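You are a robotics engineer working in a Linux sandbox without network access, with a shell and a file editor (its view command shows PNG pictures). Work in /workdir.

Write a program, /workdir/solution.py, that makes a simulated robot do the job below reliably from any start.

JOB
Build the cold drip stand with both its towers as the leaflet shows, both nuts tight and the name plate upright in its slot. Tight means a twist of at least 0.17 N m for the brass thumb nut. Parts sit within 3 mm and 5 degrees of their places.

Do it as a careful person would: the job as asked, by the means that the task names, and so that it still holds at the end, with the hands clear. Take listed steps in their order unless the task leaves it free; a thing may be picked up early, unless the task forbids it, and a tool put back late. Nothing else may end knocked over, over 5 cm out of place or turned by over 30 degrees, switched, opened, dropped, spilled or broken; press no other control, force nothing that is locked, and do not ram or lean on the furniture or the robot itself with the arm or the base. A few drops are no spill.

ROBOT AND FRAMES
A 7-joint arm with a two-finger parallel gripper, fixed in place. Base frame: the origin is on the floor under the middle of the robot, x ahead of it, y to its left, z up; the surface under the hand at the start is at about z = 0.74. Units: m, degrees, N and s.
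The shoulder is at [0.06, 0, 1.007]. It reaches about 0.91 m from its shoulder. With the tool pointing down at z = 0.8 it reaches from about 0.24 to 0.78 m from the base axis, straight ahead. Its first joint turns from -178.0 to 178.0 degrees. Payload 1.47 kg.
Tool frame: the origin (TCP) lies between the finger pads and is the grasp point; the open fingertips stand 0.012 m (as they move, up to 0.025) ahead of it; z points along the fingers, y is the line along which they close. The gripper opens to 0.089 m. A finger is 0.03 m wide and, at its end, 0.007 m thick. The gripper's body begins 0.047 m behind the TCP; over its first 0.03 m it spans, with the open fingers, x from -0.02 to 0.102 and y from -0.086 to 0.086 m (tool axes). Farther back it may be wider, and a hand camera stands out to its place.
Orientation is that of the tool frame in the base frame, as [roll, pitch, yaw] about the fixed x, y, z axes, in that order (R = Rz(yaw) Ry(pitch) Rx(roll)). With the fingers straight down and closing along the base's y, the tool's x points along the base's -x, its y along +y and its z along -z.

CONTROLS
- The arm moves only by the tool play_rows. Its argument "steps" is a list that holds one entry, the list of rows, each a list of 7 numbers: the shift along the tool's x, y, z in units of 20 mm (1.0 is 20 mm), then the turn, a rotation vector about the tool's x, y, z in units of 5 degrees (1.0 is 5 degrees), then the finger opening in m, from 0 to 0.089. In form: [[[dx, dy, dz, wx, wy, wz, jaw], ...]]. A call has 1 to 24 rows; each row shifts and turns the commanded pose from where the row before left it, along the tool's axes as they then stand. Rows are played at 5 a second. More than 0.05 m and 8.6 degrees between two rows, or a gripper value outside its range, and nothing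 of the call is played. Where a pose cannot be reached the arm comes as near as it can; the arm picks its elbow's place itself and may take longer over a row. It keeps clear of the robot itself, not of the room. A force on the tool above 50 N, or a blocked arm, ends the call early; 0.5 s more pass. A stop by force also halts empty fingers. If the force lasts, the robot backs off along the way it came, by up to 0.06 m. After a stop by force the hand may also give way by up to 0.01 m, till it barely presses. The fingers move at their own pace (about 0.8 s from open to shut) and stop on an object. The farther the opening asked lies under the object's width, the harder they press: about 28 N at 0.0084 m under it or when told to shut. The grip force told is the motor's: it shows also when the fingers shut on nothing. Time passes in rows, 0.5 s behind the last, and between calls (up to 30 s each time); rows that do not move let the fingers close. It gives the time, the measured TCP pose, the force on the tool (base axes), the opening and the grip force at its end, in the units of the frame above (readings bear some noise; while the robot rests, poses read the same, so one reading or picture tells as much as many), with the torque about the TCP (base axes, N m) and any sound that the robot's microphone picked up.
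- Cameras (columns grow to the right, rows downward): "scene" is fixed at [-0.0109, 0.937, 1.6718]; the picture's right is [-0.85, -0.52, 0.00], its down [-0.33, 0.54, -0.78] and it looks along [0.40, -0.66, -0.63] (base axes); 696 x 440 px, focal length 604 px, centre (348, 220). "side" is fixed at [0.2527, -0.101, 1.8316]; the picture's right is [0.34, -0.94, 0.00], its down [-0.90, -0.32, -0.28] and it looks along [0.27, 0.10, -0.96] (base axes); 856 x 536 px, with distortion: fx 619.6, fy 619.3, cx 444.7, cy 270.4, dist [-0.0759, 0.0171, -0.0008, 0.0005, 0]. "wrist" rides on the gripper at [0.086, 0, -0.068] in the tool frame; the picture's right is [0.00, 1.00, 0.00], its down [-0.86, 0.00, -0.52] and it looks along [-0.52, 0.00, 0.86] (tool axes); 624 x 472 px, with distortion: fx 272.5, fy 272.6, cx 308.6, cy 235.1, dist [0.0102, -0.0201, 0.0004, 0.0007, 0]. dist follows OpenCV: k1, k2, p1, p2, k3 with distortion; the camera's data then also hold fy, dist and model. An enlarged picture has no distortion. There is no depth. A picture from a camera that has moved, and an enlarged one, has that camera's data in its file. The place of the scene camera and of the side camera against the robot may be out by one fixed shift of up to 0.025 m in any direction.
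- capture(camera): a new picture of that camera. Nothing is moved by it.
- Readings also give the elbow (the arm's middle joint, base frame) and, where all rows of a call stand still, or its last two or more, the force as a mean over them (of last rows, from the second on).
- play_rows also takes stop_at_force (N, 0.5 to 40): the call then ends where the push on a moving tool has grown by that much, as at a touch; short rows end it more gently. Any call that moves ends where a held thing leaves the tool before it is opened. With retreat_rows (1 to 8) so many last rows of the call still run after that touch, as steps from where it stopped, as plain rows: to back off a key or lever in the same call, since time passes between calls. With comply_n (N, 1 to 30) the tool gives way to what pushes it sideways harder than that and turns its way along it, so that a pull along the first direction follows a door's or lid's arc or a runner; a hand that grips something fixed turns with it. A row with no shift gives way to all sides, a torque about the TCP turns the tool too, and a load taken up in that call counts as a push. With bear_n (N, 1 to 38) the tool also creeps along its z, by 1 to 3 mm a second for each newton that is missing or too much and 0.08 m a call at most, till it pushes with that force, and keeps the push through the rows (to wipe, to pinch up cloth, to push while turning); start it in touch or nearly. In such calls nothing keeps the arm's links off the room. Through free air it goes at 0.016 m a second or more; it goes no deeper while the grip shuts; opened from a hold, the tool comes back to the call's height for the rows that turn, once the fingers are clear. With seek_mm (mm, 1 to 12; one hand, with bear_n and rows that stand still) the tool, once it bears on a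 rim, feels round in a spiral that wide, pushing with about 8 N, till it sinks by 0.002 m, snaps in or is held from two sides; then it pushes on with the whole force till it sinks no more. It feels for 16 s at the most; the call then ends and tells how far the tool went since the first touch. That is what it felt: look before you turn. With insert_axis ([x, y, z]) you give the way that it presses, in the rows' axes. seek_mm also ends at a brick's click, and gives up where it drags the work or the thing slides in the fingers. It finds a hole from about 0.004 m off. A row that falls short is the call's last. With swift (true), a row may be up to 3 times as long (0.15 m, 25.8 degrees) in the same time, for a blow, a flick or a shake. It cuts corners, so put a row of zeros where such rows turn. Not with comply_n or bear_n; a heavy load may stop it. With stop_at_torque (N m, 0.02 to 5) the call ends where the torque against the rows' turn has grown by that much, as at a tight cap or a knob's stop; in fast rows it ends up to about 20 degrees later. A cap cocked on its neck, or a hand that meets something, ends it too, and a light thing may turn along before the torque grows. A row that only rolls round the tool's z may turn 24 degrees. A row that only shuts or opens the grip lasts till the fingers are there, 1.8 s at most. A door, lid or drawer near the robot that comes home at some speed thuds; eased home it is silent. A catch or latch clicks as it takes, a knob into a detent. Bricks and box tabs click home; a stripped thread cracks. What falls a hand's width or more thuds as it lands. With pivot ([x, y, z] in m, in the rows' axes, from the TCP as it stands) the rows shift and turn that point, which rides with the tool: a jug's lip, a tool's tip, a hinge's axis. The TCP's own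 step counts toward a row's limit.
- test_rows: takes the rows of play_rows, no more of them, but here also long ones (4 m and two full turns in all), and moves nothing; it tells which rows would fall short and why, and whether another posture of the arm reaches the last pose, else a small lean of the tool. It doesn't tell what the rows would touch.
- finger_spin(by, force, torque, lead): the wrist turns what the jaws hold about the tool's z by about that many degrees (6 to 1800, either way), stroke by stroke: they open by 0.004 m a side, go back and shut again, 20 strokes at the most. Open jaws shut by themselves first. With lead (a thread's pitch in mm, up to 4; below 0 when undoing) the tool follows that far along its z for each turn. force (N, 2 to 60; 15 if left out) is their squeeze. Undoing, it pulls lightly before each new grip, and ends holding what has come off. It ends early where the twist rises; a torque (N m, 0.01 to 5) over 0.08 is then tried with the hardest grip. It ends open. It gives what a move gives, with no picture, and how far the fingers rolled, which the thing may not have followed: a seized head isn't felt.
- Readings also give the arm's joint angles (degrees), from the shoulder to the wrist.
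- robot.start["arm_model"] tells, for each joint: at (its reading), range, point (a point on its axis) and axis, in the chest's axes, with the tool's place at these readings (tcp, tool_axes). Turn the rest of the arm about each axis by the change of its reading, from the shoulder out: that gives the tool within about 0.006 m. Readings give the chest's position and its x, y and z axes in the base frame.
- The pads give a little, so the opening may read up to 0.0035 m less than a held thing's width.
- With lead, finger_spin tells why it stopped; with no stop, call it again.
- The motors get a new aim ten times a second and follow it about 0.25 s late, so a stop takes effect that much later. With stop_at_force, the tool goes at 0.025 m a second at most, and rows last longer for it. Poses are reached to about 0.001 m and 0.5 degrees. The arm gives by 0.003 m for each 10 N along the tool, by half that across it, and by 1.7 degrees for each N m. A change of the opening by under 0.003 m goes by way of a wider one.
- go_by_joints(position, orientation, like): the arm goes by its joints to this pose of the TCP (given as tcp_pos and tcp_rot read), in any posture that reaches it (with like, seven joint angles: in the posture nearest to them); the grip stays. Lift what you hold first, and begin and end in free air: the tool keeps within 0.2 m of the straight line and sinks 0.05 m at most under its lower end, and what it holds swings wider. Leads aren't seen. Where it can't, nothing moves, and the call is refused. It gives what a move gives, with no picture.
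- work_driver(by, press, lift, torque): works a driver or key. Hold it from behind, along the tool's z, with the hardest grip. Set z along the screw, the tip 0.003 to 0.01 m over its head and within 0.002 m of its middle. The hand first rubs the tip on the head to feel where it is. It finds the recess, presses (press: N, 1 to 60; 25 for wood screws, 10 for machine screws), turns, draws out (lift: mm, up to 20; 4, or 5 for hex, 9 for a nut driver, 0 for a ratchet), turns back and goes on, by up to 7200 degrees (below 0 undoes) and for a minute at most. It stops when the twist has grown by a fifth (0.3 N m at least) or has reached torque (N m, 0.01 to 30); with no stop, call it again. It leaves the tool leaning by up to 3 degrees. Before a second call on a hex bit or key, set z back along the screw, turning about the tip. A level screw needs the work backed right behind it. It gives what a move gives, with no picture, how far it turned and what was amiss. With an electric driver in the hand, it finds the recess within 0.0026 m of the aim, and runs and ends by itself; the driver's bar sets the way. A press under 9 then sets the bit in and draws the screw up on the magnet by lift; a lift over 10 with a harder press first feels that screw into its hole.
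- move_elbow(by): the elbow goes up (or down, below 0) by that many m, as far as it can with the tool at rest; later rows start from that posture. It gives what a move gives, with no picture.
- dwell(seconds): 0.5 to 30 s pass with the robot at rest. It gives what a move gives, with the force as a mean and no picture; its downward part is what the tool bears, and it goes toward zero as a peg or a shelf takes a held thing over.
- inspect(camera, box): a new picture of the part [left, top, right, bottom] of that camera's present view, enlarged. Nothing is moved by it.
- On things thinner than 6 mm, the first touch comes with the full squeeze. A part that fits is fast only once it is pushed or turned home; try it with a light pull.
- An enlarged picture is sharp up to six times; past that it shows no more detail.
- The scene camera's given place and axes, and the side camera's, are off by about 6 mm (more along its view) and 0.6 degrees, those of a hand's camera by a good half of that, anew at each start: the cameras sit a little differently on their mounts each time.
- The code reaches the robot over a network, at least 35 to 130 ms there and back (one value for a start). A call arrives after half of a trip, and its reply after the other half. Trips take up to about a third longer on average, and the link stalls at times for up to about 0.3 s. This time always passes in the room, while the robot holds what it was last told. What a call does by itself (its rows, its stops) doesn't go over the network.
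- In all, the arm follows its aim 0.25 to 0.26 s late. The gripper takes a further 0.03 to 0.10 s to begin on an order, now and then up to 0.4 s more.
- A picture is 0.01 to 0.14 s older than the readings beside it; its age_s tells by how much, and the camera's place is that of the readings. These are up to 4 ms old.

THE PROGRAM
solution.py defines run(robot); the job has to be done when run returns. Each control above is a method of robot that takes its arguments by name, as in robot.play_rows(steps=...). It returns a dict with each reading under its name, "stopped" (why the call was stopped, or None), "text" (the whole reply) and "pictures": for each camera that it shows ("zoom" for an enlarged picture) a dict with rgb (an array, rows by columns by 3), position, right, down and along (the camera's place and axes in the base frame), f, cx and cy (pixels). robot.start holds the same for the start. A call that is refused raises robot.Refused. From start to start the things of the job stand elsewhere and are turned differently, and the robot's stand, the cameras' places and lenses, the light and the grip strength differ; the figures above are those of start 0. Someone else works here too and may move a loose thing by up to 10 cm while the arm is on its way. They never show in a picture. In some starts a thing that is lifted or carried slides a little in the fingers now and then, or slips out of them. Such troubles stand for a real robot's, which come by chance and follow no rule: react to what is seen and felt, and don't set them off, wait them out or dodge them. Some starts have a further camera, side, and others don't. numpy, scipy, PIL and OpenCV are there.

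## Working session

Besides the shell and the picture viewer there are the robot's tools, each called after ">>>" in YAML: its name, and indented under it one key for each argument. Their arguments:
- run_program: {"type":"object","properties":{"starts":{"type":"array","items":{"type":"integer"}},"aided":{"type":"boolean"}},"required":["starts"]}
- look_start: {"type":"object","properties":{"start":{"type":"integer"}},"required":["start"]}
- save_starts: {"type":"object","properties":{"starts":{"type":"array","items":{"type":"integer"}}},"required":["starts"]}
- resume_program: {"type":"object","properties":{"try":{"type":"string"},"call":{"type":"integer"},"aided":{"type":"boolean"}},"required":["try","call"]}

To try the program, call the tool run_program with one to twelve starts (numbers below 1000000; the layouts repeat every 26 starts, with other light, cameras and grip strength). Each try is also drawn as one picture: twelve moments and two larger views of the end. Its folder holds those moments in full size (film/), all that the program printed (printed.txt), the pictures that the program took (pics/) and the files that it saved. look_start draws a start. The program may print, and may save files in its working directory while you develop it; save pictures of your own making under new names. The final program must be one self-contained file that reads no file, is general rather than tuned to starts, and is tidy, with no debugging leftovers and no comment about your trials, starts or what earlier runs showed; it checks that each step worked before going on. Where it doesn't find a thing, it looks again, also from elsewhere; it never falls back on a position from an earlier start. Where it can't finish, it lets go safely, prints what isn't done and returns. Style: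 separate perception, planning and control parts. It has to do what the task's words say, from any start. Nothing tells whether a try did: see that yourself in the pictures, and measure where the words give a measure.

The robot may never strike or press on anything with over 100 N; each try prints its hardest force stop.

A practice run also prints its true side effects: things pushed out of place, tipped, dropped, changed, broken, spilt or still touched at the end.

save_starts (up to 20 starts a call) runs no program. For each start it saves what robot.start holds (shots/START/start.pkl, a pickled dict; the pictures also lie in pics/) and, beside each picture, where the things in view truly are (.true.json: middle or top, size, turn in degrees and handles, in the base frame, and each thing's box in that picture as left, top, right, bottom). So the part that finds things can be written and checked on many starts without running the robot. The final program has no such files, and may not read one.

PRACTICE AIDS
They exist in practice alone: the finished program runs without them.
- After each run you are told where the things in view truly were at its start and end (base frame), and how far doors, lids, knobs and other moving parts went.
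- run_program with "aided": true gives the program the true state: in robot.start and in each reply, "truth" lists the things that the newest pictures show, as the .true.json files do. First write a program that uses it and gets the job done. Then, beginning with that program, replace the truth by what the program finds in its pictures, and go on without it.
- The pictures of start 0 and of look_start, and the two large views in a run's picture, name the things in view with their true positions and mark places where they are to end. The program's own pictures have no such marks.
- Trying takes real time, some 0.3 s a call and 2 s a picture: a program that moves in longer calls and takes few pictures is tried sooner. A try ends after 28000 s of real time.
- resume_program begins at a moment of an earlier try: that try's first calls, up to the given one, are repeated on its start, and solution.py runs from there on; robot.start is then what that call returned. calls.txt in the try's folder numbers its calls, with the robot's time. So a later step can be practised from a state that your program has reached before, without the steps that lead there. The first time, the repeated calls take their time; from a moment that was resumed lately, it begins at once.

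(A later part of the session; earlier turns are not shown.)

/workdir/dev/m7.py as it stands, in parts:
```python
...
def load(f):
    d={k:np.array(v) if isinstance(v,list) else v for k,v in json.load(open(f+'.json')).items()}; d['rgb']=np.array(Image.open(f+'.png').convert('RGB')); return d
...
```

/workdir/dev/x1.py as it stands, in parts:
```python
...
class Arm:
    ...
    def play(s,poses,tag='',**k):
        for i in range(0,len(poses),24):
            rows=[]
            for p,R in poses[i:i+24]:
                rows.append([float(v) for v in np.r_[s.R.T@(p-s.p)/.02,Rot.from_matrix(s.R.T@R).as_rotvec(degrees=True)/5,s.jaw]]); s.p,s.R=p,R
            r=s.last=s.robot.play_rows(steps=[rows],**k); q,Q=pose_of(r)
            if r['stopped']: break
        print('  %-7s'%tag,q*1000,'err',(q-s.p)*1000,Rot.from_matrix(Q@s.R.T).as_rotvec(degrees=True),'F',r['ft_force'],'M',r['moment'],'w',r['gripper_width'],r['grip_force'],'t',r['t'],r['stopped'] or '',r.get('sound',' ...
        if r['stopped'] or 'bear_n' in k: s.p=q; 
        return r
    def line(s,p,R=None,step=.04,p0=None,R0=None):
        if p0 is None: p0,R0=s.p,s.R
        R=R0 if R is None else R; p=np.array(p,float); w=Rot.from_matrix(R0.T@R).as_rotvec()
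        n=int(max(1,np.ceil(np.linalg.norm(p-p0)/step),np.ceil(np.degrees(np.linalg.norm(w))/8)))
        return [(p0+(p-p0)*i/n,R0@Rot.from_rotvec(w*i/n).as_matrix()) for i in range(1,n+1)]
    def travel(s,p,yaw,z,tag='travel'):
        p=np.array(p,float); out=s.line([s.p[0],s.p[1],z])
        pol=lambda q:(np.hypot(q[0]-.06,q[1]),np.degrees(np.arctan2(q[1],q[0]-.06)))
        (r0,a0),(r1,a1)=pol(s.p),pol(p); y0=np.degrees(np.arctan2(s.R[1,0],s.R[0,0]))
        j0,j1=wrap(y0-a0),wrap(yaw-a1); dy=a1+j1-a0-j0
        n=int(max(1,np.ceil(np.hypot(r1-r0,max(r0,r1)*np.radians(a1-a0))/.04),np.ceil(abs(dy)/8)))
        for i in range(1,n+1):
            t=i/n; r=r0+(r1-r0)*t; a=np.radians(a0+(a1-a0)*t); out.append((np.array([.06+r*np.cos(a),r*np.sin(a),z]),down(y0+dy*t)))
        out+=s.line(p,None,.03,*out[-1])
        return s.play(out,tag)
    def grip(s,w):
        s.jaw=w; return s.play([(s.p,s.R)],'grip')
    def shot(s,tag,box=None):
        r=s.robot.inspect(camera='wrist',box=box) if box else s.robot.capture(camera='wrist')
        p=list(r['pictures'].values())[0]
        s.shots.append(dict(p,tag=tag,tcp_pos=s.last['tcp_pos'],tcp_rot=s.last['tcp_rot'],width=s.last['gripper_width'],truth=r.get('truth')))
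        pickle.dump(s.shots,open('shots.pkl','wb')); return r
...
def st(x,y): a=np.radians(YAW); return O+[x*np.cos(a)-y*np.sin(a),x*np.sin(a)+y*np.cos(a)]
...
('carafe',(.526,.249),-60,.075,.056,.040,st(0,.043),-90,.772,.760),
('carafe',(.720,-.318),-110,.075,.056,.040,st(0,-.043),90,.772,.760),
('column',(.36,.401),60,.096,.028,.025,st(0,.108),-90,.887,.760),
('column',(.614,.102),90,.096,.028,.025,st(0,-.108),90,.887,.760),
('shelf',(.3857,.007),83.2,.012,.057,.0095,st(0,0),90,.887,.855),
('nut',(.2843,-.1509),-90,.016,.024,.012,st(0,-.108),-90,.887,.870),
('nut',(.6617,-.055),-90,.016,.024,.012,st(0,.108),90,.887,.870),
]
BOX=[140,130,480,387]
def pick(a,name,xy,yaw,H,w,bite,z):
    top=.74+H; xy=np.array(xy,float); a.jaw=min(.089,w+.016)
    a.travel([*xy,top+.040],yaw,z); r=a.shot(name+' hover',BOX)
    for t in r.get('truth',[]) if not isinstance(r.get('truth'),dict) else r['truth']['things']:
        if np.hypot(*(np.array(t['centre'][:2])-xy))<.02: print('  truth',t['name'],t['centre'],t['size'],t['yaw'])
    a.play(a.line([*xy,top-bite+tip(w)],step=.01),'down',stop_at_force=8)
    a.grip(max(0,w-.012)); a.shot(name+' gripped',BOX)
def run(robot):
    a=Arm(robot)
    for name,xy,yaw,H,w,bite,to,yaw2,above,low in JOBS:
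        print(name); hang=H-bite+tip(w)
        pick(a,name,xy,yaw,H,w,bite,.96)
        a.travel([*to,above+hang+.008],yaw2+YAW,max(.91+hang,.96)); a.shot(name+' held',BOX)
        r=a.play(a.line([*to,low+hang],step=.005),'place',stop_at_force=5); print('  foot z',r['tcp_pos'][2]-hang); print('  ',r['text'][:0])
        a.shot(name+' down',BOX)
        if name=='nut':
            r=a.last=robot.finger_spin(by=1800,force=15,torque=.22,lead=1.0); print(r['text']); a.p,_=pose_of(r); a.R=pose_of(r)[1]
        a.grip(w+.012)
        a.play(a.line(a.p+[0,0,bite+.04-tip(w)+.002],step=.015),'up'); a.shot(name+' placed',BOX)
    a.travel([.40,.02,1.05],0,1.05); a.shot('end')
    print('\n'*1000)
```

View /workdir/pics/a.png

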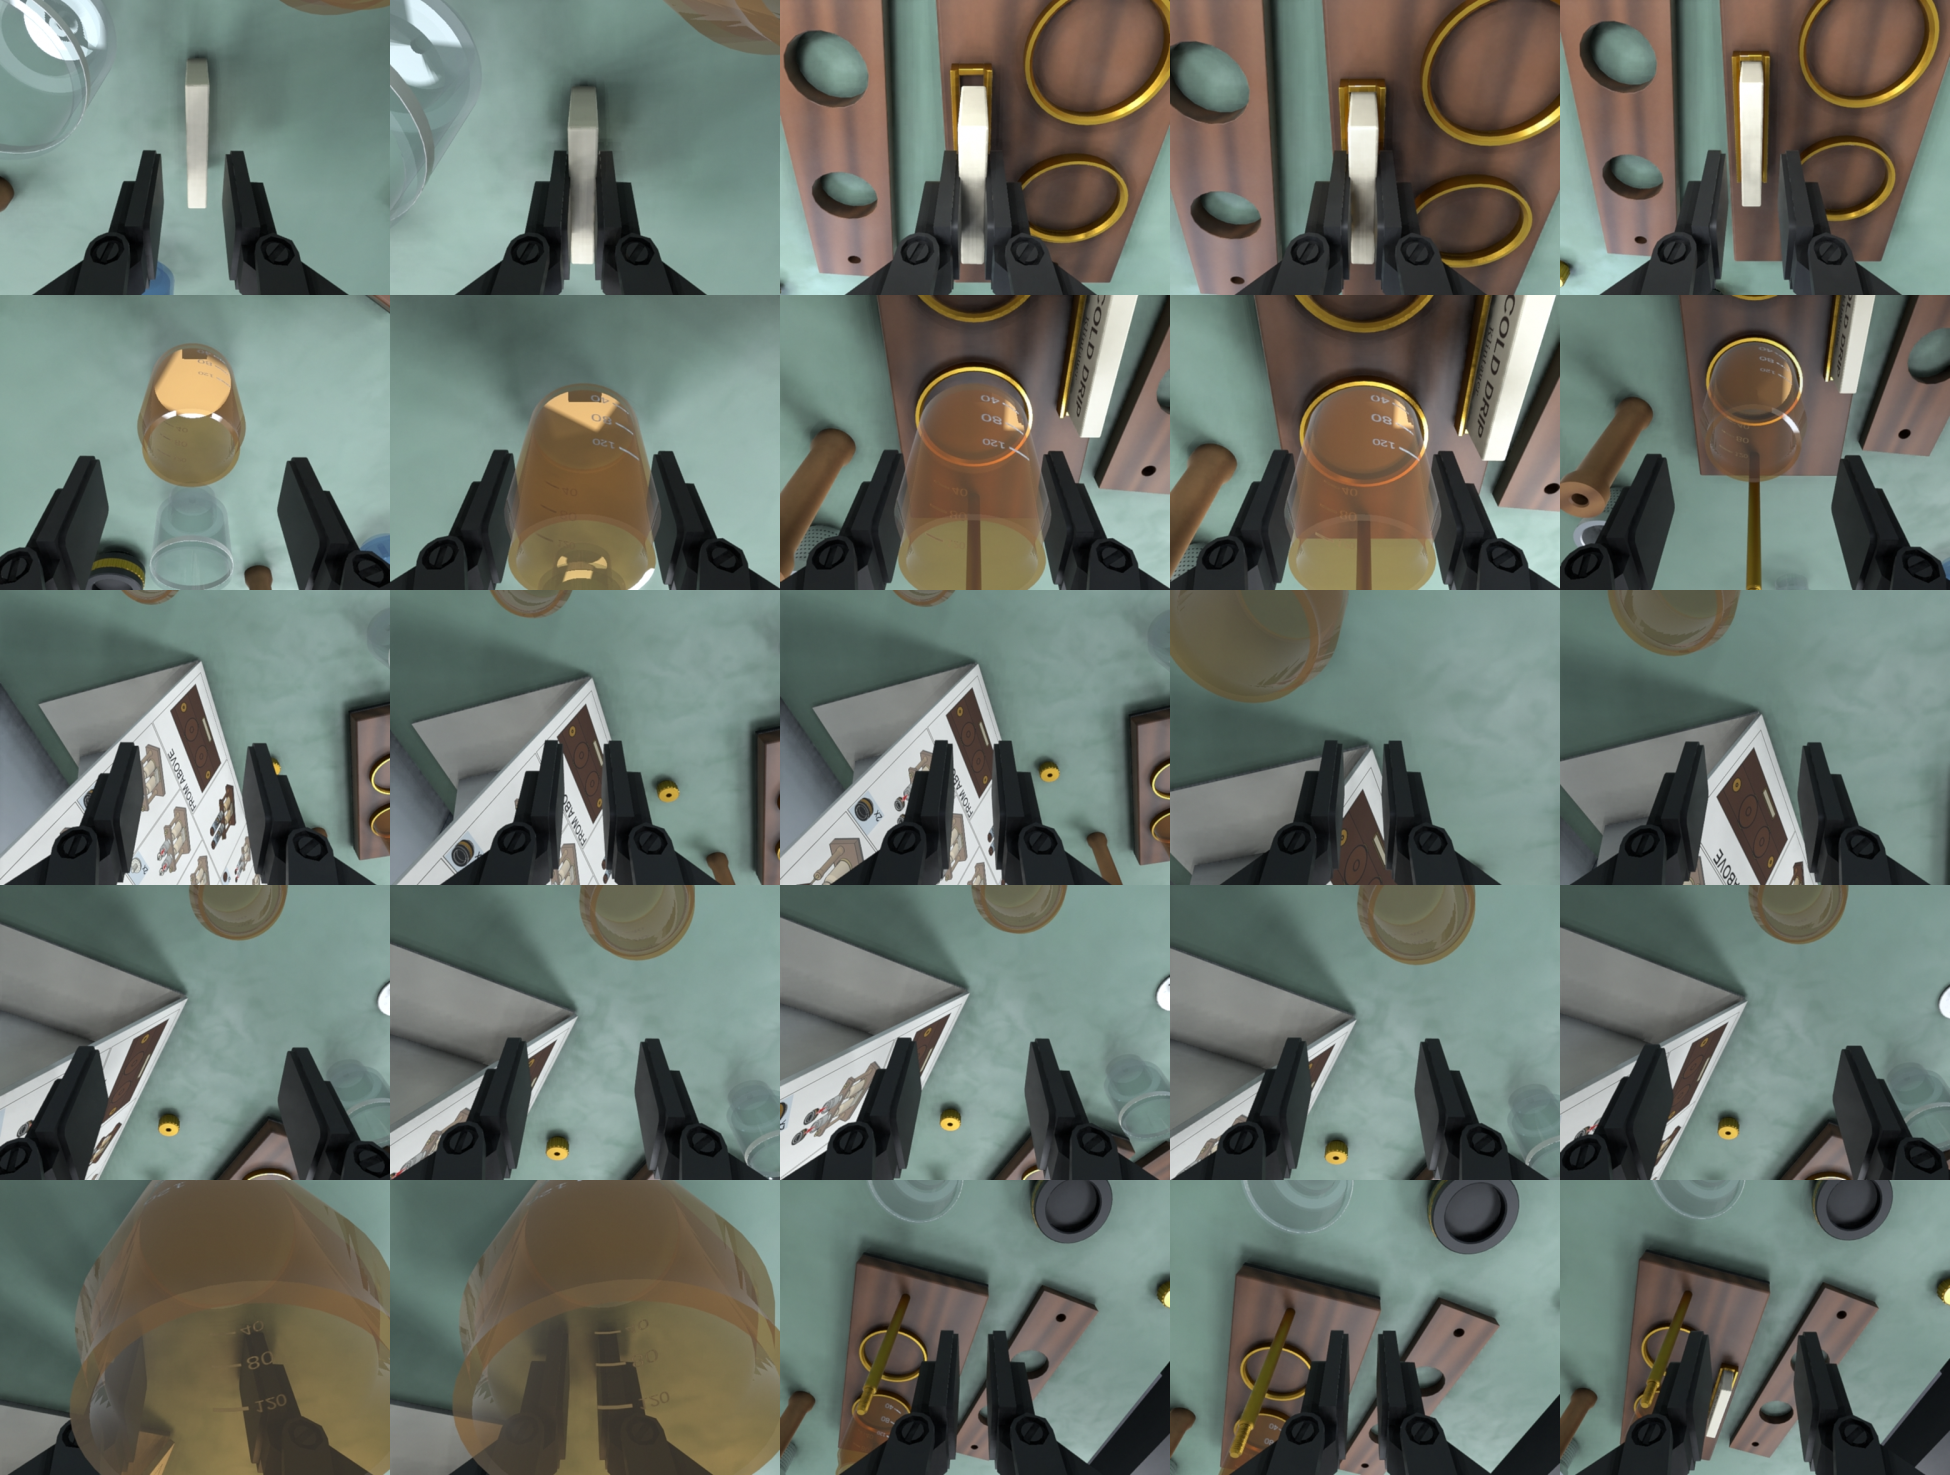

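```bash
cd /workdir && grep -n -i "short" runs/010_start0/calls.txt | head -3 | cut -c1-400; sed -n 1,4p runs/010_start0/calls.txt | cut -c1-300
python3 - <<'E'
s=open('dev/x1.py').read()
s=s.replace("            if r['stopped']: break\n","            if r['stopped']: break\n            if np.linalg.norm(q-s.p)>.008 and 'bear_n' not in k: print(r['text']); raise SystemExit\n")
s=s.replace("out=s.line([s.p[0],s.p[1],z])","zm=lambda r:min(z,.76+np.sqrt(.635**2-(r-.076)**2)); out=s.line([s.p[0],s.p[1],zm(np.hypot(s.p[0]-.06,s.p[1]))])")
s=s.replace("r*np.sin(a),z])","r*np.sin(a),zm(r)])").replace("        return s.play(out,tag)","        return s.play(out+out[-1:],tag)")
s=s.replace("('carafe',(.720,-.318),-110,.075,.056,.040,st(0,-.043),90,.772,.760),\n","")
s=s.replace(""".887,.870),
]""",""".887,.870),
('glass',(.522,-.197),-90,.068,.056,.030,st(0,.043),-90,None,None),
('basket',(.370,-.404),-60,.044,.056,.006,st(0,.043),-90,None,None),
('disc',(.536,-.292),-90,.017,.013,.007,st(0,.043),-90,None,None),
('valve',(.413,-.200),-90,.029,.056,.016,st(0,.043),-90,None,None),
('tank',(.286,.305),90,.058,.056,.030,st(0,.043),-90,None,None),
('lid',(.403,-.294),-60,.024,.016,.009,st(0,.043),-90,None,None),
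]""")
s=s.replace("    a=Arm(robot)\n","    a=Arm(robot); top=.872\n")
s=s.replace("        pick(a,name,xy,yaw,H,w,bite,.96)\n","        tower=above is None\n        if tower: above,low=top,top-.045\n        pick(a,name,xy,yaw,H,w,bite,max(.96,top+.05))\n")
s=s.replace("max(.91+hang,.96))","max(max(top+.025,.91)+hang,.96))")
s=s.replace("; print('  ',r['text'][:0])","\n        if tower: top=max(top,r['tcp_pos'][2]-hang+H); print('  top',top)")
s=s.replace("        a.grip(w+.012)","        a.grip(w+(.004 if name=='disc' else .012))")
s=s.replace("print(r['text']); a.p","print({k:r.get(k) for k in('t','tcp_pos','tcp_rot','moment','fingers rolled','strokes','stopped')},list(r)); a.p")
s=s.replace("a.travel([.40,.02,1.05],0,1.05); a.shot('end')","a.travel([.36,.02,1.12],0,1.14); a.shot('end')")
open('dev/x1.py','w').write(s)
E
cp dev/x1.py solution.py
```

```text
1 5.6 s play_rows
2 7.5 s play_rows
3 7.6 s inspect
4 9.4 s play_rows
```

>>> run_program:
  starts: [0]
  aided: true

```text
start 0: the program ran to its end; ended at 379 s after 171 calls; force stops 0; side effects: none; picture: runs/011_start0/film.png
truly, at the start (base frame, m): amber carafe middle [0.526, 0.249, 0.777], turned 93.0 degrees; wooden column middle [0.36, 0.401, 0.788], turned -54.0 degrees; clear brew glass middle [0.472, 0.342, 0.774], turned -94.0 degrees; steel filter basket middle [0.646, 0.209, 0.762], turned 23.0 degrees; white spreader disc middle [0.67, 0.357, 0.748], turned 82.0 degrees; black drip valve middle [0.49, 0.459, 0.754], turned -98.0 degrees; blue water tank middle [0.286, 0.305, 0.769], turned -129.0 degrees; wooden tank lid middle [0.677, 0.452, 0.752], turned 40.0 degrees; amber carafe middle [0.72, -0.318, 0.777], turned -60.0 degrees; wooden column middle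 [0.614, 0.102, 0.788], turned 71.0 degrees; clear brew glass middle [0.522, -0.197, 0.774], turned -138.0 degrees; steel filter basket middle [0.37, -0.404, 0.762], turned -166.0 degrees; white spreader disc middle [0.536, -0.292, 0.748], turned -97.0 degrees; black drip valve middle [0.413, -0.2, 0.754], turned -94.0 degrees; blue water tank middle [0.576, -0.436, 0.769], turned -118.0 degrees; wooden tank lid middle [0.403, -0.294, 0.752], turned -18.0 degrees
truly, at the end (base frame, m): amber carafe middle [0.517, 0.062, 0.801], turned 63.0 degrees; wooden column middle [0.517, 0.128, 0.812], turned 157.0 degrees; clear brew glass middle [0.472, 0.342, 0.774], turned -94.0 degrees; steel filter basket middle [0.646, 0.209, 0.762], turned 23.0 degrees; white spreader disc middle [0.67, 0.357, 0.748], turned 82.0 degrees; black drip valve middle [0.49, 0.459, 0.754], turned -98.0 degrees; blue water tank middle [0.517, 0.061, 0.963], turned 51.0 degrees; wooden tank lid middle [0.677, 0.452, 0.752], turned 40.0 degrees; amber carafe middle [0.72, -0.318, 0.777], turned -60.0 degrees; wooden column middle [0.516, -0.087, 0.812], turned 67.0 degrees; clear brew glass middle [0.517, 0.062, 0.886], turned -138.0 degrees; steel filter basket middle [0.517, -0.024, 0.894], turned -177.0 degrees; white spreader disc middle [0.304, -0.157, 0.75], turned 66.0 degrees; black drip valve middle [0.517, 0.062, 0.927], turned -94.0 degrees; blue water tank middle [0.576, -0.436, 0.769], turned -118.0 degrees; wooden tank lid middle [0.518, 0.061, 0.997], turned -48.0 degrees
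 err [0.3  0.   0.11] [-0.3  -0.1  -0.23] F [0.5, -0.3, 0.2] M [0.01, -0.01, 0.0] w 0.0681 0.1 t 358.6  
lid
  travel  [ 401.  -293.9  803.8] err [-2.   0.1 -0.2] [-0.   0.  -0.2] F [0.1, -0.4, -1.0] M [0.01, -0.03, 0.0] w 0.032 0.1 t 363.3  
  truth wooden tank lid [0.403, -0.294, 0.752] [0.056, 0.056, 0.024] -18.0
  down    [ 400.4 -294.1  780.3] err [-2.6  -0.1   0.31] [-0.04 -0.14 -0.2 ] F [0.4, 0.6, -0.3] M [0.0, -0.04, 0.0] w 0.032 0.1 t 365.0  
  grip    [ 400.3 -294.   780.4] err [-2.7   0.    0.41] [-0.09 -0.05 -0.2 ] F [0.6, -0.3, 0.3] M [0.02, -0.02, -0.01] w 0.0162 28.1 t 366.2  
  travel  [ 517.4   62.6 1036.3] err [ 0.1  -0.1  -1.38] [-0.1   0.   -0.03] F [-0.5, 0.2, -0.4] M [-0.04, -0.01, 0.0] w 0.0162 27.6 t 370.7  
  place   [ 517.8   61.7 1025.1] err [ 0.5  -1.   40.42] [-0.1   0.   -0.03] F [-0.2, -0.5, 1.1] M [-0.01, -0.02, -0.01] w 0.0162 28.5 t 372.5 stopped in row 5: the force on the tool changed by as much as was asked; the commanded pose now lies on the row's line, as far along as the tool got 
  foot z 0.9851090916605298
  top 1.0091090916605299
  grip    [ 517.4   62.6 1025.2] err [-0.4  0.9  0.1] [-0.1   0.   -0.03] F [-0.2, 0.7, -0.4] M [0.0, 0.01, 0.02] w 0.0283 0.0 t 373.6  
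  up      [ 516.9   63.8 1049.6] err [-0.9   2.1  -1.51] [-0.1   0.   -0.03] F [-0.6, 0.4, 0.0] M [0.02, 0.05, 0.0] w 0.0283 0.0 t 374.6  
  travel  [ 358.7   21.9 1120. ] err [-1.3  1.9  0. ] [-0.1 -0.1 -0.4] F [-0.4, -0.9, -0.9] M [0.03, 0.0, 0.02] w 0.0283 0.0 t 378.7
```

```bash
cd /workdir && grep -v '^$' runs/011_start0/printed.txt | sed 's/stopped in row.*/STOP/; s/  */ /g' | grep -v truth | cut -c1-260 | sed -n '19,200p' | grep -v '^ up'
```

```text
column
 travel [361.5 398.9 875.7] err [ 1.5 -2.1 -0.3] [-0.04 0.14 -0. ] F [0.0, -0.7, -0.5] M [0.02, 0.0, -0.01] w 0.0436 0.2 t 45.8 
 down [360.8 400.7 835.6] err [ 0.8 -0.3 -0.17] [-0.04 0.14 0.1 ] F [-0.3, -0.7, -0.8] M [0.0, -0.02, 0.0] w 0.0436 0.0 t 48.1 
 grip [360.9 400.8 835.7] err [ 0.9 -0.2 -0.07] [-0.04 0.14 0.1 ] F [-0.3, -0.1, 0.9] M [0.02, 0.0, -0.03] w 0.0258 23.4 t 49.3 
 travel [517.4 127.9 991.5] err [-0.21 0.2 0.73] [ 0.1 -0.1 0.17] F [0.6, 1.3, -0.1] M [0.03, -0.01, 0.01] w 0.0258 23.7 t 55.7 
 place [517.6 128. 859.2] err [-0.01 0.3 3.43] [ 0.1 -0.1 0.17] F [-0.2, 0.4, 0.6] M [-0.01, 0.05, -0.03] w 0.0258 22.3 t 62.7 STOP
 foot z 0.7634277442494833
 grip [517.6 128. 859.2] err [0. 0. 0.] [ 0.1 -0.1 0.17] F [-0.8, 0.0, 0.7] M [0.0, -0.04, -0.02] w 0.0399 0.1 t 63.8 
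column
 travel [614.2 101.6 876.1] err [ 0.2 -0.4 0.1] [-0.2 0. -0.2] F [-0.2, 0.5, -1.2] M [-0.01, -0.02, 0.07] w 0.0438 0.0 t 72.0 
 down [614.2 101.4 836.3] err [ 0.2 -0.6 0.53] [-0.2 0. -0.1] F [-0.7, 0.2, 0.2] M [-0.02, 0.01, 0.04] w 0.0438 0.1 t 74.3 
 grip [614.1 101.4 836.2] err [ 0.1 -0.6 0.43] [-0.2 -0. 0.3] F [-1.2, 0.3, 0.8] M [-0.03, 0.03, 0.02] w 0.0256 25.1 t 75.5 
 travel [514.1 -90. 990.6] err [-2.49 -1.7 -0.17] [ 0.2 -0. 0.27] F [-0.6, 0.5, -0.5] M [0.02, -0.02, 0.0] w 0.0256 25.4 t 78.8 
 place [516.8 -88.1 860.2] err [0.21 0.2 4.43] [ 0.2 -0.1 0.27] F [-0.4, 0.7, -0.3] M [-0.02, -0.02, -0.03] w 0.0256 25.0 t 85.6 STOP
 foot z 0.7644277442494833
 grip [516.8 -88.1 860.1] err [ 0. 0. -0.1] [ 0.2 -0.1 0.27] F [0.3, 0.2, -0.7] M [0.01, 0.0, 0.03] w 0.0396 0.2 t 86.7 
shelf
 travel [385.5 6.5 791.2] err [-0.2 -0.5 -0.8] [ 0.1 -0.01 0.1 ] F [0.4, 0.7, -0.3] M [-0.02, 0.01, -0.04] w 0.0726 0.1 t 91.4 
 down [386.1 6.9 763.4] err [ 0.4 -0.1 -0.53] [ 0.1 -0.01 0.1 ] F [-0.1, -0.4, 0.4] M [-0.01, -0.02, -0.04] w 0.0726 0.0 t 93.2 
 grip [386. 6.9 763.5] err [ 0.3 -0.1 -0.43] [ 0.1 -0.01 0.1 ] F [1.1, -0.1, -0.7] M [0.0, -0.01, -0.02] w 0.0578 28.5 t 94.4 
 travel [516.1 18.8 919.1] err [-1. -0.9 0.17] [ 0.2 -0.2 -0.23] F [-0.9, -0.1, -0.5] M [0.03, 0.01, 0.0] w 0.0578 28.4 t 97.5 
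 place [516.6 18.9 883.3] err [-0.5 -0.8 4.37] [ 0.1 -0.2 0.17] F [-0.1, 0.3, 1.8] M [-0.18, 0.03, -0.07] w 0.0578 27.7 t 100.2 STOP
 foot z 0.8593728670836104
 grip [516.7 18.9 883.3] err [0.1 0. 0. ] [ 0.1 -0.2 0.17] F [-0.3, 0.3, -0.3] M [0.01, 0.01, -0.03] w 0.0692 0.1 t 101.3 
nut
 travel [ 285. -150.6 796.6] err [0.7 0.3 0.6] [ 0.1 -0.1 0.1] F [1.3, -0.5, 0.2] M [-0.03, 0.02, -0.01] w 0.0402 0.0 t 110.1 
 down [ 285.5 -150.7 769.4] err [1.2 0.2 0.48] [ 0.1 -0.1 0.2] F [-0.5, 0.8, -0.2] M [0.02, 0.0, -0.03] w 0.0402 0.1 t 111.9 
 grip [ 285.4 -150.7 769.4] err [1.1 0.2 0.48] [ 0.1 -0.1 0.2] F [-1.2, 0.5, 0.1] M [-0.02, 0.02, -0.01] w 0.0236 27.8 t 113.1 
 travel [517.9 -87.2 925. ] err [1.31 1.1 1.08] [ 0.1 -0.1 0.47] F [0.7, -0.4, 0.2] M [-0.02, 0.0, -0.02] w 0.0236 27.9 t 116.8 
 place [516.5 -88. 907.2] err [-0.09 0.3 8.28] [ 0.1 -0.1 0.37] F [0.3, -0.5, 0.0] M [0.02, 0.04, -0.01] w 0.0236 27.7 t 118.7 STOP
 foot z 0.8782818791290161
 grip [516.7 -88. 903.3] err [0. 0. 0.] [0. 0. 0.] F [0.3, 0.8, 0.2] M [0.02, -0.02, -0.02] w 0.0368 0.0 t 188.7 
nut
 travel [659.4 -54.5 794.9] err [-2.3 0.5 -1.1] [-0.1 0.3 0.1] F [0.0, 0.9, -0.2] M [-0.01, 0.01, 0.04] w 0.0398 0.0 t 193.8 
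 down [661.1 -55.5 767.8] err [-0.6 -0.5 -1.12] [-0.1 0.3 0.2] F [0.1, -1.2, -0.5] M [0.02, 0.05, -0.01] w 0.0398 0.1 t 195.6 
 grip [661.4 -55.6 768.8] err [-0.3 -0.6 -0.12] [-0.1 0.2 0.2] F [-0.2, 0.1, 1.5] M [0.01, 0.02, 0.03] w 0.0239 27.9 t 196.8 
 travel [517.2 128.7 924.1] err [-0.41 1. 0.18] [-0.3 0.1 -0.03] F [-0.4, -0.1, -1.2] M [-0.01, -0.01, -0.01] w 0.0239 27.8 t 204.2 
 place [516.4 129.3 906.8] err [-1.21 1.6 7.88] [-0.2 0. -0.03] F [0.1, 0.8, 0.2] M [0.02, -0.03, 0.08] w 0.0237 28.0 t 206.1 STOP
 foot z 0.8778818791290162
 grip [516.5 127.8 902.8] err [0. 0. 0.] [0. 0. 0.] F [0.1, 0.4, 1.1] M [0.02, 0.01, -0.01] w 0.0371 0.0 t 268.2 
glass
 travel [ 520.8 -196.6 850.6] err [-1.2 0.4 2.6] [-0.2 0.1 -0.2] F [0.8, 0.2, 0.2] M [0.01, -0.01, 0.05] w 0.0715 0.1 t 272.9 
 down [ 520.7 -197.1 800. ] err [-1.3 -0.1 0.39] [-0.2 0.1 -0.2] F [0.5, -0.2, -0.6] M [0.01, -0.02, 0.04] w 0.0715 0.1 t 275.6 
 grip [ 521. -197.2 800.4] err [-1. -0.2 0.79] [-0.2 0. -0.2] F [0.5, 0.3, 0.1] M [0.02, -0.01, -0.04] w 0.0561 27.3 t 276.7 
 travel [518. 61.8 940.2] err [ 0.7 -0.9 0.59] [-0.2 0.1 -0.03] F [0.3, -0.3, -1.0] M [-0.02, -0.02, -0.03] w 0.0561 28.4 t 280.4 
 place [516.7 62.7 912.1] err [-0.6 0. 25.49] [-0.2 0.2 0.07] F [-1.1, 0.0, 0.4] M [0.01, 0.04, -0.01] w 0.0561 27.3 t 282.7 STOP
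 foot z 0.8524860483977442
 top 0.9204860483977442
 grip [516.7 62.7 912.1] err [0. 0. 0.] [-0.2 0.2 -0.43] F [-0.8, 0.1, -0.7] M [-0.01, -0.06, -0.01] w 0.068 0.0 t 283.9 
basket
 travel [ 367.3 -403.3 825.2] err [-2.7 0.7 1.2] [-0. 0. -0.2] F [0.6, 0.0, 0.4] M [0.0, 0.0, 0.0] w 0.0717 0.0 t 290.1 
 down [ 368.6 -403.5 801.5] err [-1.4 0.5 1.89] [-0.09 -0.05 -0.2 ] F [-0.3, 0.3, -0.1] M [0.02, 0.05, 0.01] w 0.0717 0.1 t 291.8 
 grip [ 368.3 -403.2 801.4] err [-1.7 0.8 1.79] [-0.09 -0.05 -0.2 ] F [1.7, 1.0, -0.3] M [0.02, -0.01, -0.02] w 0.0557 28.2 t 293.0 
 travel [516.6 62.9 987.6] err [-0.7 0.2 -0.5] [-0.2 0.1 -0.33] F [-0.3, -0.5, -2.1] M [0.0, -0.02, 0.0] w 0.0557 27.8 t 298.1 
 place [518.7 63. 945.1] err [ 1.4 0.3 10. ] [-0.2 0. -0.33] F [-0.5, -0.4, -0.3] M [-0.01, -0.02, 0.0] w 0.0557 27.9 t 301.0 STOP
 foot z 0.8854860483977443
 top 0.9294860483977443
 grip [517.9 62.3 945.1] err [-0.8 -0.7 0. ] [-0.2 0. -0.33] F [-0.1, -0.2, -1.1] M [-0.02, 0.0, 0.0] w 0.0679 0.1 t 302.1 
disc
 travel [ 532.7 -294.6 797.2] err [-3.3 -2.6 0.2] [-0.1 0.1 -0.1] F [-0.5, -0.1, -0.3] M [-0.01, -0.03, -0.02] w 0.0288 0.1 t 307.6 
 down [ 533.8 -292.7 775. ] err [-2.2 -0.7 0.06] [-0.1 0.1 -0.1] F [-0.4, 0.9, 0.1] M [-0.01, -0.01, -0.01] w 0.0288 0.0 t 309.2 
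 grip [ 533.8 -292.7 775.1] err [-2.2 -0.7 0.16] [-0.1 0.1 -0.1] F [-0.6, 0.3, -0.4] M [0.01, -0.01, 0.01] w 0.0126 28.2 t 310.4 
 travel [516.7 62.5 971.1] err [-0.6 -0.2 -1.33] [-0.1 0.2 -0.23] F [-0.7, -0.6, -0.1] M [0.01, -0.01, 0.04] w 0.0126 27.6 t 314.8 
 place [517.2 61.8 943. ] err [-0.1 -0.9 23.57] [-0.1 0.2 -0.23] F [-0.2, -0.1, 1.1] M [0.0, -0.01, 0.03] w 0.0126 27.8 t 317.1 STOP
 foot z 0.9080568475604102
 top 0.9294860483977443
 grip [516.3 62.1 943.1] err [-0.9 0.3 0.1] [-0.1 0.2 -0.23] F [0.4, 0.7, 1.4] M [-0.02, 0.04, -0.04] w 0.0159 0.0 t 318.3 
valve
 travel [ 410.1 -200.8 808.8] err [-2.9 -0.8 -0.2] [-0.1 0.2 -0.4] F [-0.4, 0.3, 0.3] M [0.0, 0.0, 0.0] w 0.0718 0.0 t 323.2 
 down [ 410.3 -200.6 776. ] err [-2.7 -0.6 1.39] [-0.1 0.2 -0.4] F [0.3, 0.5, 0.1] M [0.0, 0.0, 0.03] w 0.0718 0.0 t 325.3 
 grip [ 410.3 -200.6 776.2] err [-2.7 -0.6 1.59] [-0.1 0.1 -0.4] F [-0.9, 0.5, 1.0] M [-0.02, -0.02, -0.01] w 0.0559 27.5 t 326.6 
 travel [516. 63.4 972.1] err [-1.3 0.7 -0. ] [-0.1 0.2 -0.13] F [-0.2, -1.2, -0.7] M [0.0, -0.02, -0.02] w 0.0559 27.9 t 330.6 
 place [516.4 63.3 949.3] err [-0.9 0.6 30.2] [-0.1 0.1 -0.13] F [0.6, 0.6, 0.7] M [0.01, -0.04, 0.01] w 0.0559 28.1 t 332.7 STOP
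 foot z 0.9146860483977443
 top 0.9436860483977443
 grip [515.6 62.6 949.1] err [-0.8 -0.7 -0.2] [-0.1 0.1 -0.13] F [-0.4, 0.7, -0.5] M [0.01, 0.0, 0.0] w 0.0676 0.0 t 333.9 
tank
 travel [287. 305.3 837.3] err [ 1. 0.3 -0.7] [-0.1 0.2 -0.2] F [-0.2, 0.2, -0.8] M [0.0, -0.03, 0.01] w 0.072 0.0 t 342.6 
 down [286.3 304.4 787.1] err [ 0.3 -0.6 -2.51] [-0.1 0.2 -0.2] F [-0.4, 0.1, 0.0] M [0.04, 0.02, 0.0] w 0.072 0.1 t 345.3 
 grip [286.3 304.4 787.3] err [ 0.3 -0.6 -2.31] [-0.1 0.2 -0.2] F [-0.6, -0.1, -0.4] M [0.02, -0.02, 0.01] w 0.0553 28.6 t 346.4 
 travel [ 517.3 62.6 1001.1] err [-0. -0.1 -0.2] [-0.3 0. -0.23] F [0.3, 0.3, -0.6] M [-0.03, 0.0, 0.04] w 0.0553 27.8 t 354.0 
 place [517.7 62.4 981.3] err [ 0.4 -0.3 33. ] [-0.3 0. -0.23] F [-1.5, 0.4, 0.6] M [0.03, -0.03, -0.01] w 0.0553 27.4 t 356.0 STOP
 foot z 0.9316860483977442
 top 0.9896860483977442
 grip [517.6 62.5 981.3] err [-0.1 0.1 0. ] [-0.3 0. -0.13] F [0.2, 0.2, -0.3] M [0.0, 0.02, -0.02] w 0.0681 0.1 t 357.2 
lid
 travel [ 401. -293.9 803.8] err [-2. 0.1 -0.2] [-0. 0. -0.2] F [0.1, -0.4, -1.0] M [0.01, -0.03, 0.0] w 0.032 0.1 t 363.3 
 down [ 400.4 -294.1 780.3] err [-2.6 -0.1 0.31] [-0.04 -0.14 -0.2 ] F [0.4, 0.6, -0.3] M [0.0, -0.04, 0.0] w 0.032 0.1 t 365.0 
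 grip [ 400.3 -294. 780.4] err [-2.7 0. 0.41] [-0.09 -0.05 -0.2 ] F [0.6, -0.3, 0.3] M [0.02, -0.02, -0.01] w 0.0162 28.1 t 366.2 
 travel [ 517.4 62.6 1036.3] err [ 0.1 -0.1 -1.38] [-0.1 0. -0.03] F [-0.5, 0.2, -0.4] M [-0.04, -0.01, 0.0] w 0.0162 27.6 t 370.7 
 place [ 517.8 61.7 1025.1] err [ 0.5 -1. 40.42] [-0.1 0. -0.03] F [-0.2, -0.5, 1.1] M [-0.01, -0.02, -0.01] w 0.0162 28.5 t 372.5 STOP
 foot z 0.9851090916605298
 top 1.0091090916605299
 grip [ 517.4 62.6 1025.2] err [-0.4 0.9 0.1] [-0.1 0. -0.03] F [-0.2, 0.7, -0.4] M [0.0, 0.01, 0.02] w 0.0283 0.0 t 373.6 
 travel [ 358.7 21.9 1120. ] err [-1.3 1.9 0. ] [-0.1 -0.1 -0.4] F [-0.4, -0.9, -0.9] M [0.03, 0.0, 0.02] w 0.0283 0.0 t 378.7 
```

View /workdir/runs/011_start0/film.png

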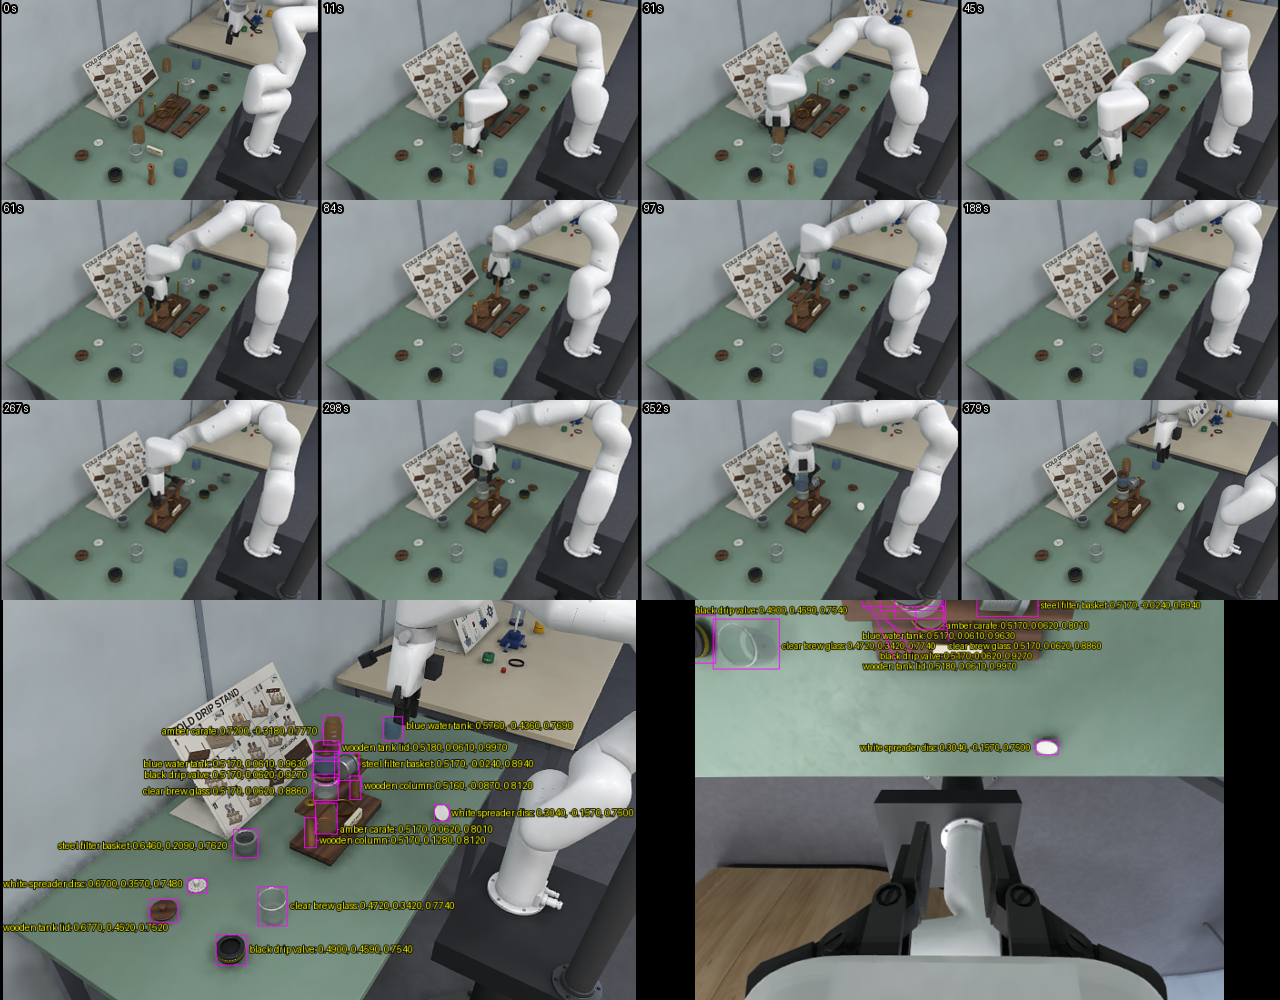

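```bash
cd /workdir && grep -a "fingers rolled" runs/011_start0/printed.txt | cut -c1-600; python3 - <<'E'
import pickle,numpy as np,cv2
S=pickle.load(open('/workdir/runs/011_start0/shots.pkl','rb'))
print([(i,s['tag']) for i,s in enumerate(S) if i%5==0])
ims=[cv2.resize(s['rgb'],(390,295),interpolation=cv2.INTER_AREA) for s in S]
cv2.imwrite('/workdir/pics/a.png',np.vstack([np.hstack(ims[i*5:i*5+5]) for i in (2,4,5,7,8,9)])[...,::-1])
E
```

```text
{'t': 187.9, 'tcp_pos': [0.5167, -0.088, 0.9033], 'tcp_rot': [179.6, 0.5, -160.5], 'moment': [0.0, -0.04, 0.01], 'fingers rolled': 1150.0, 'strokes': 7, 'stopped': None} ['stopped', 'text', 't', 'tcp_pos', 'tcp_rot', 'ft_force', 'mean force', 'moment', 'gripper_width', 'grip_force', 'joint angles', 'elbow', 'chest position', 'chest axes', 'fingers rolled', 'strokes', 'truth', 'pictures']
{'t': 267.4, 'tcp_pos': [0.5165, 0.1278, 0.9028], 'tcp_rot': [179.3, 0.5, -130.6], 'moment': [0.01, 0.0, -0.01], 'fingers rolled': 1120.0, 'strokes': 7, 'stopped': None} ['stopped', 'text', 't', 'tcp_pos', 'tcp_rot', 'ft_force', 'mean force', 'moment', 'gripper_width', 'grip_force', 'joint angles', 'elbow', 'chest position', 'chest axes', 'fingers rolled', 'strokes', 'truth', 'pictures']
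[(0, 'plate hover'), (5, 'carafe hover'), (10, 'column hover'), (15, 'column hover'), (20, 'shelf hover'), (25, 'nut hover'), (30, 'nut hover'), (35, 'glass hover'), (40, 'basket hover'), (45, 'disc hover'), (50, 'valve hover'), (55, 'tank hover'), (60, 'lid hover'), (65, 'end')]
```

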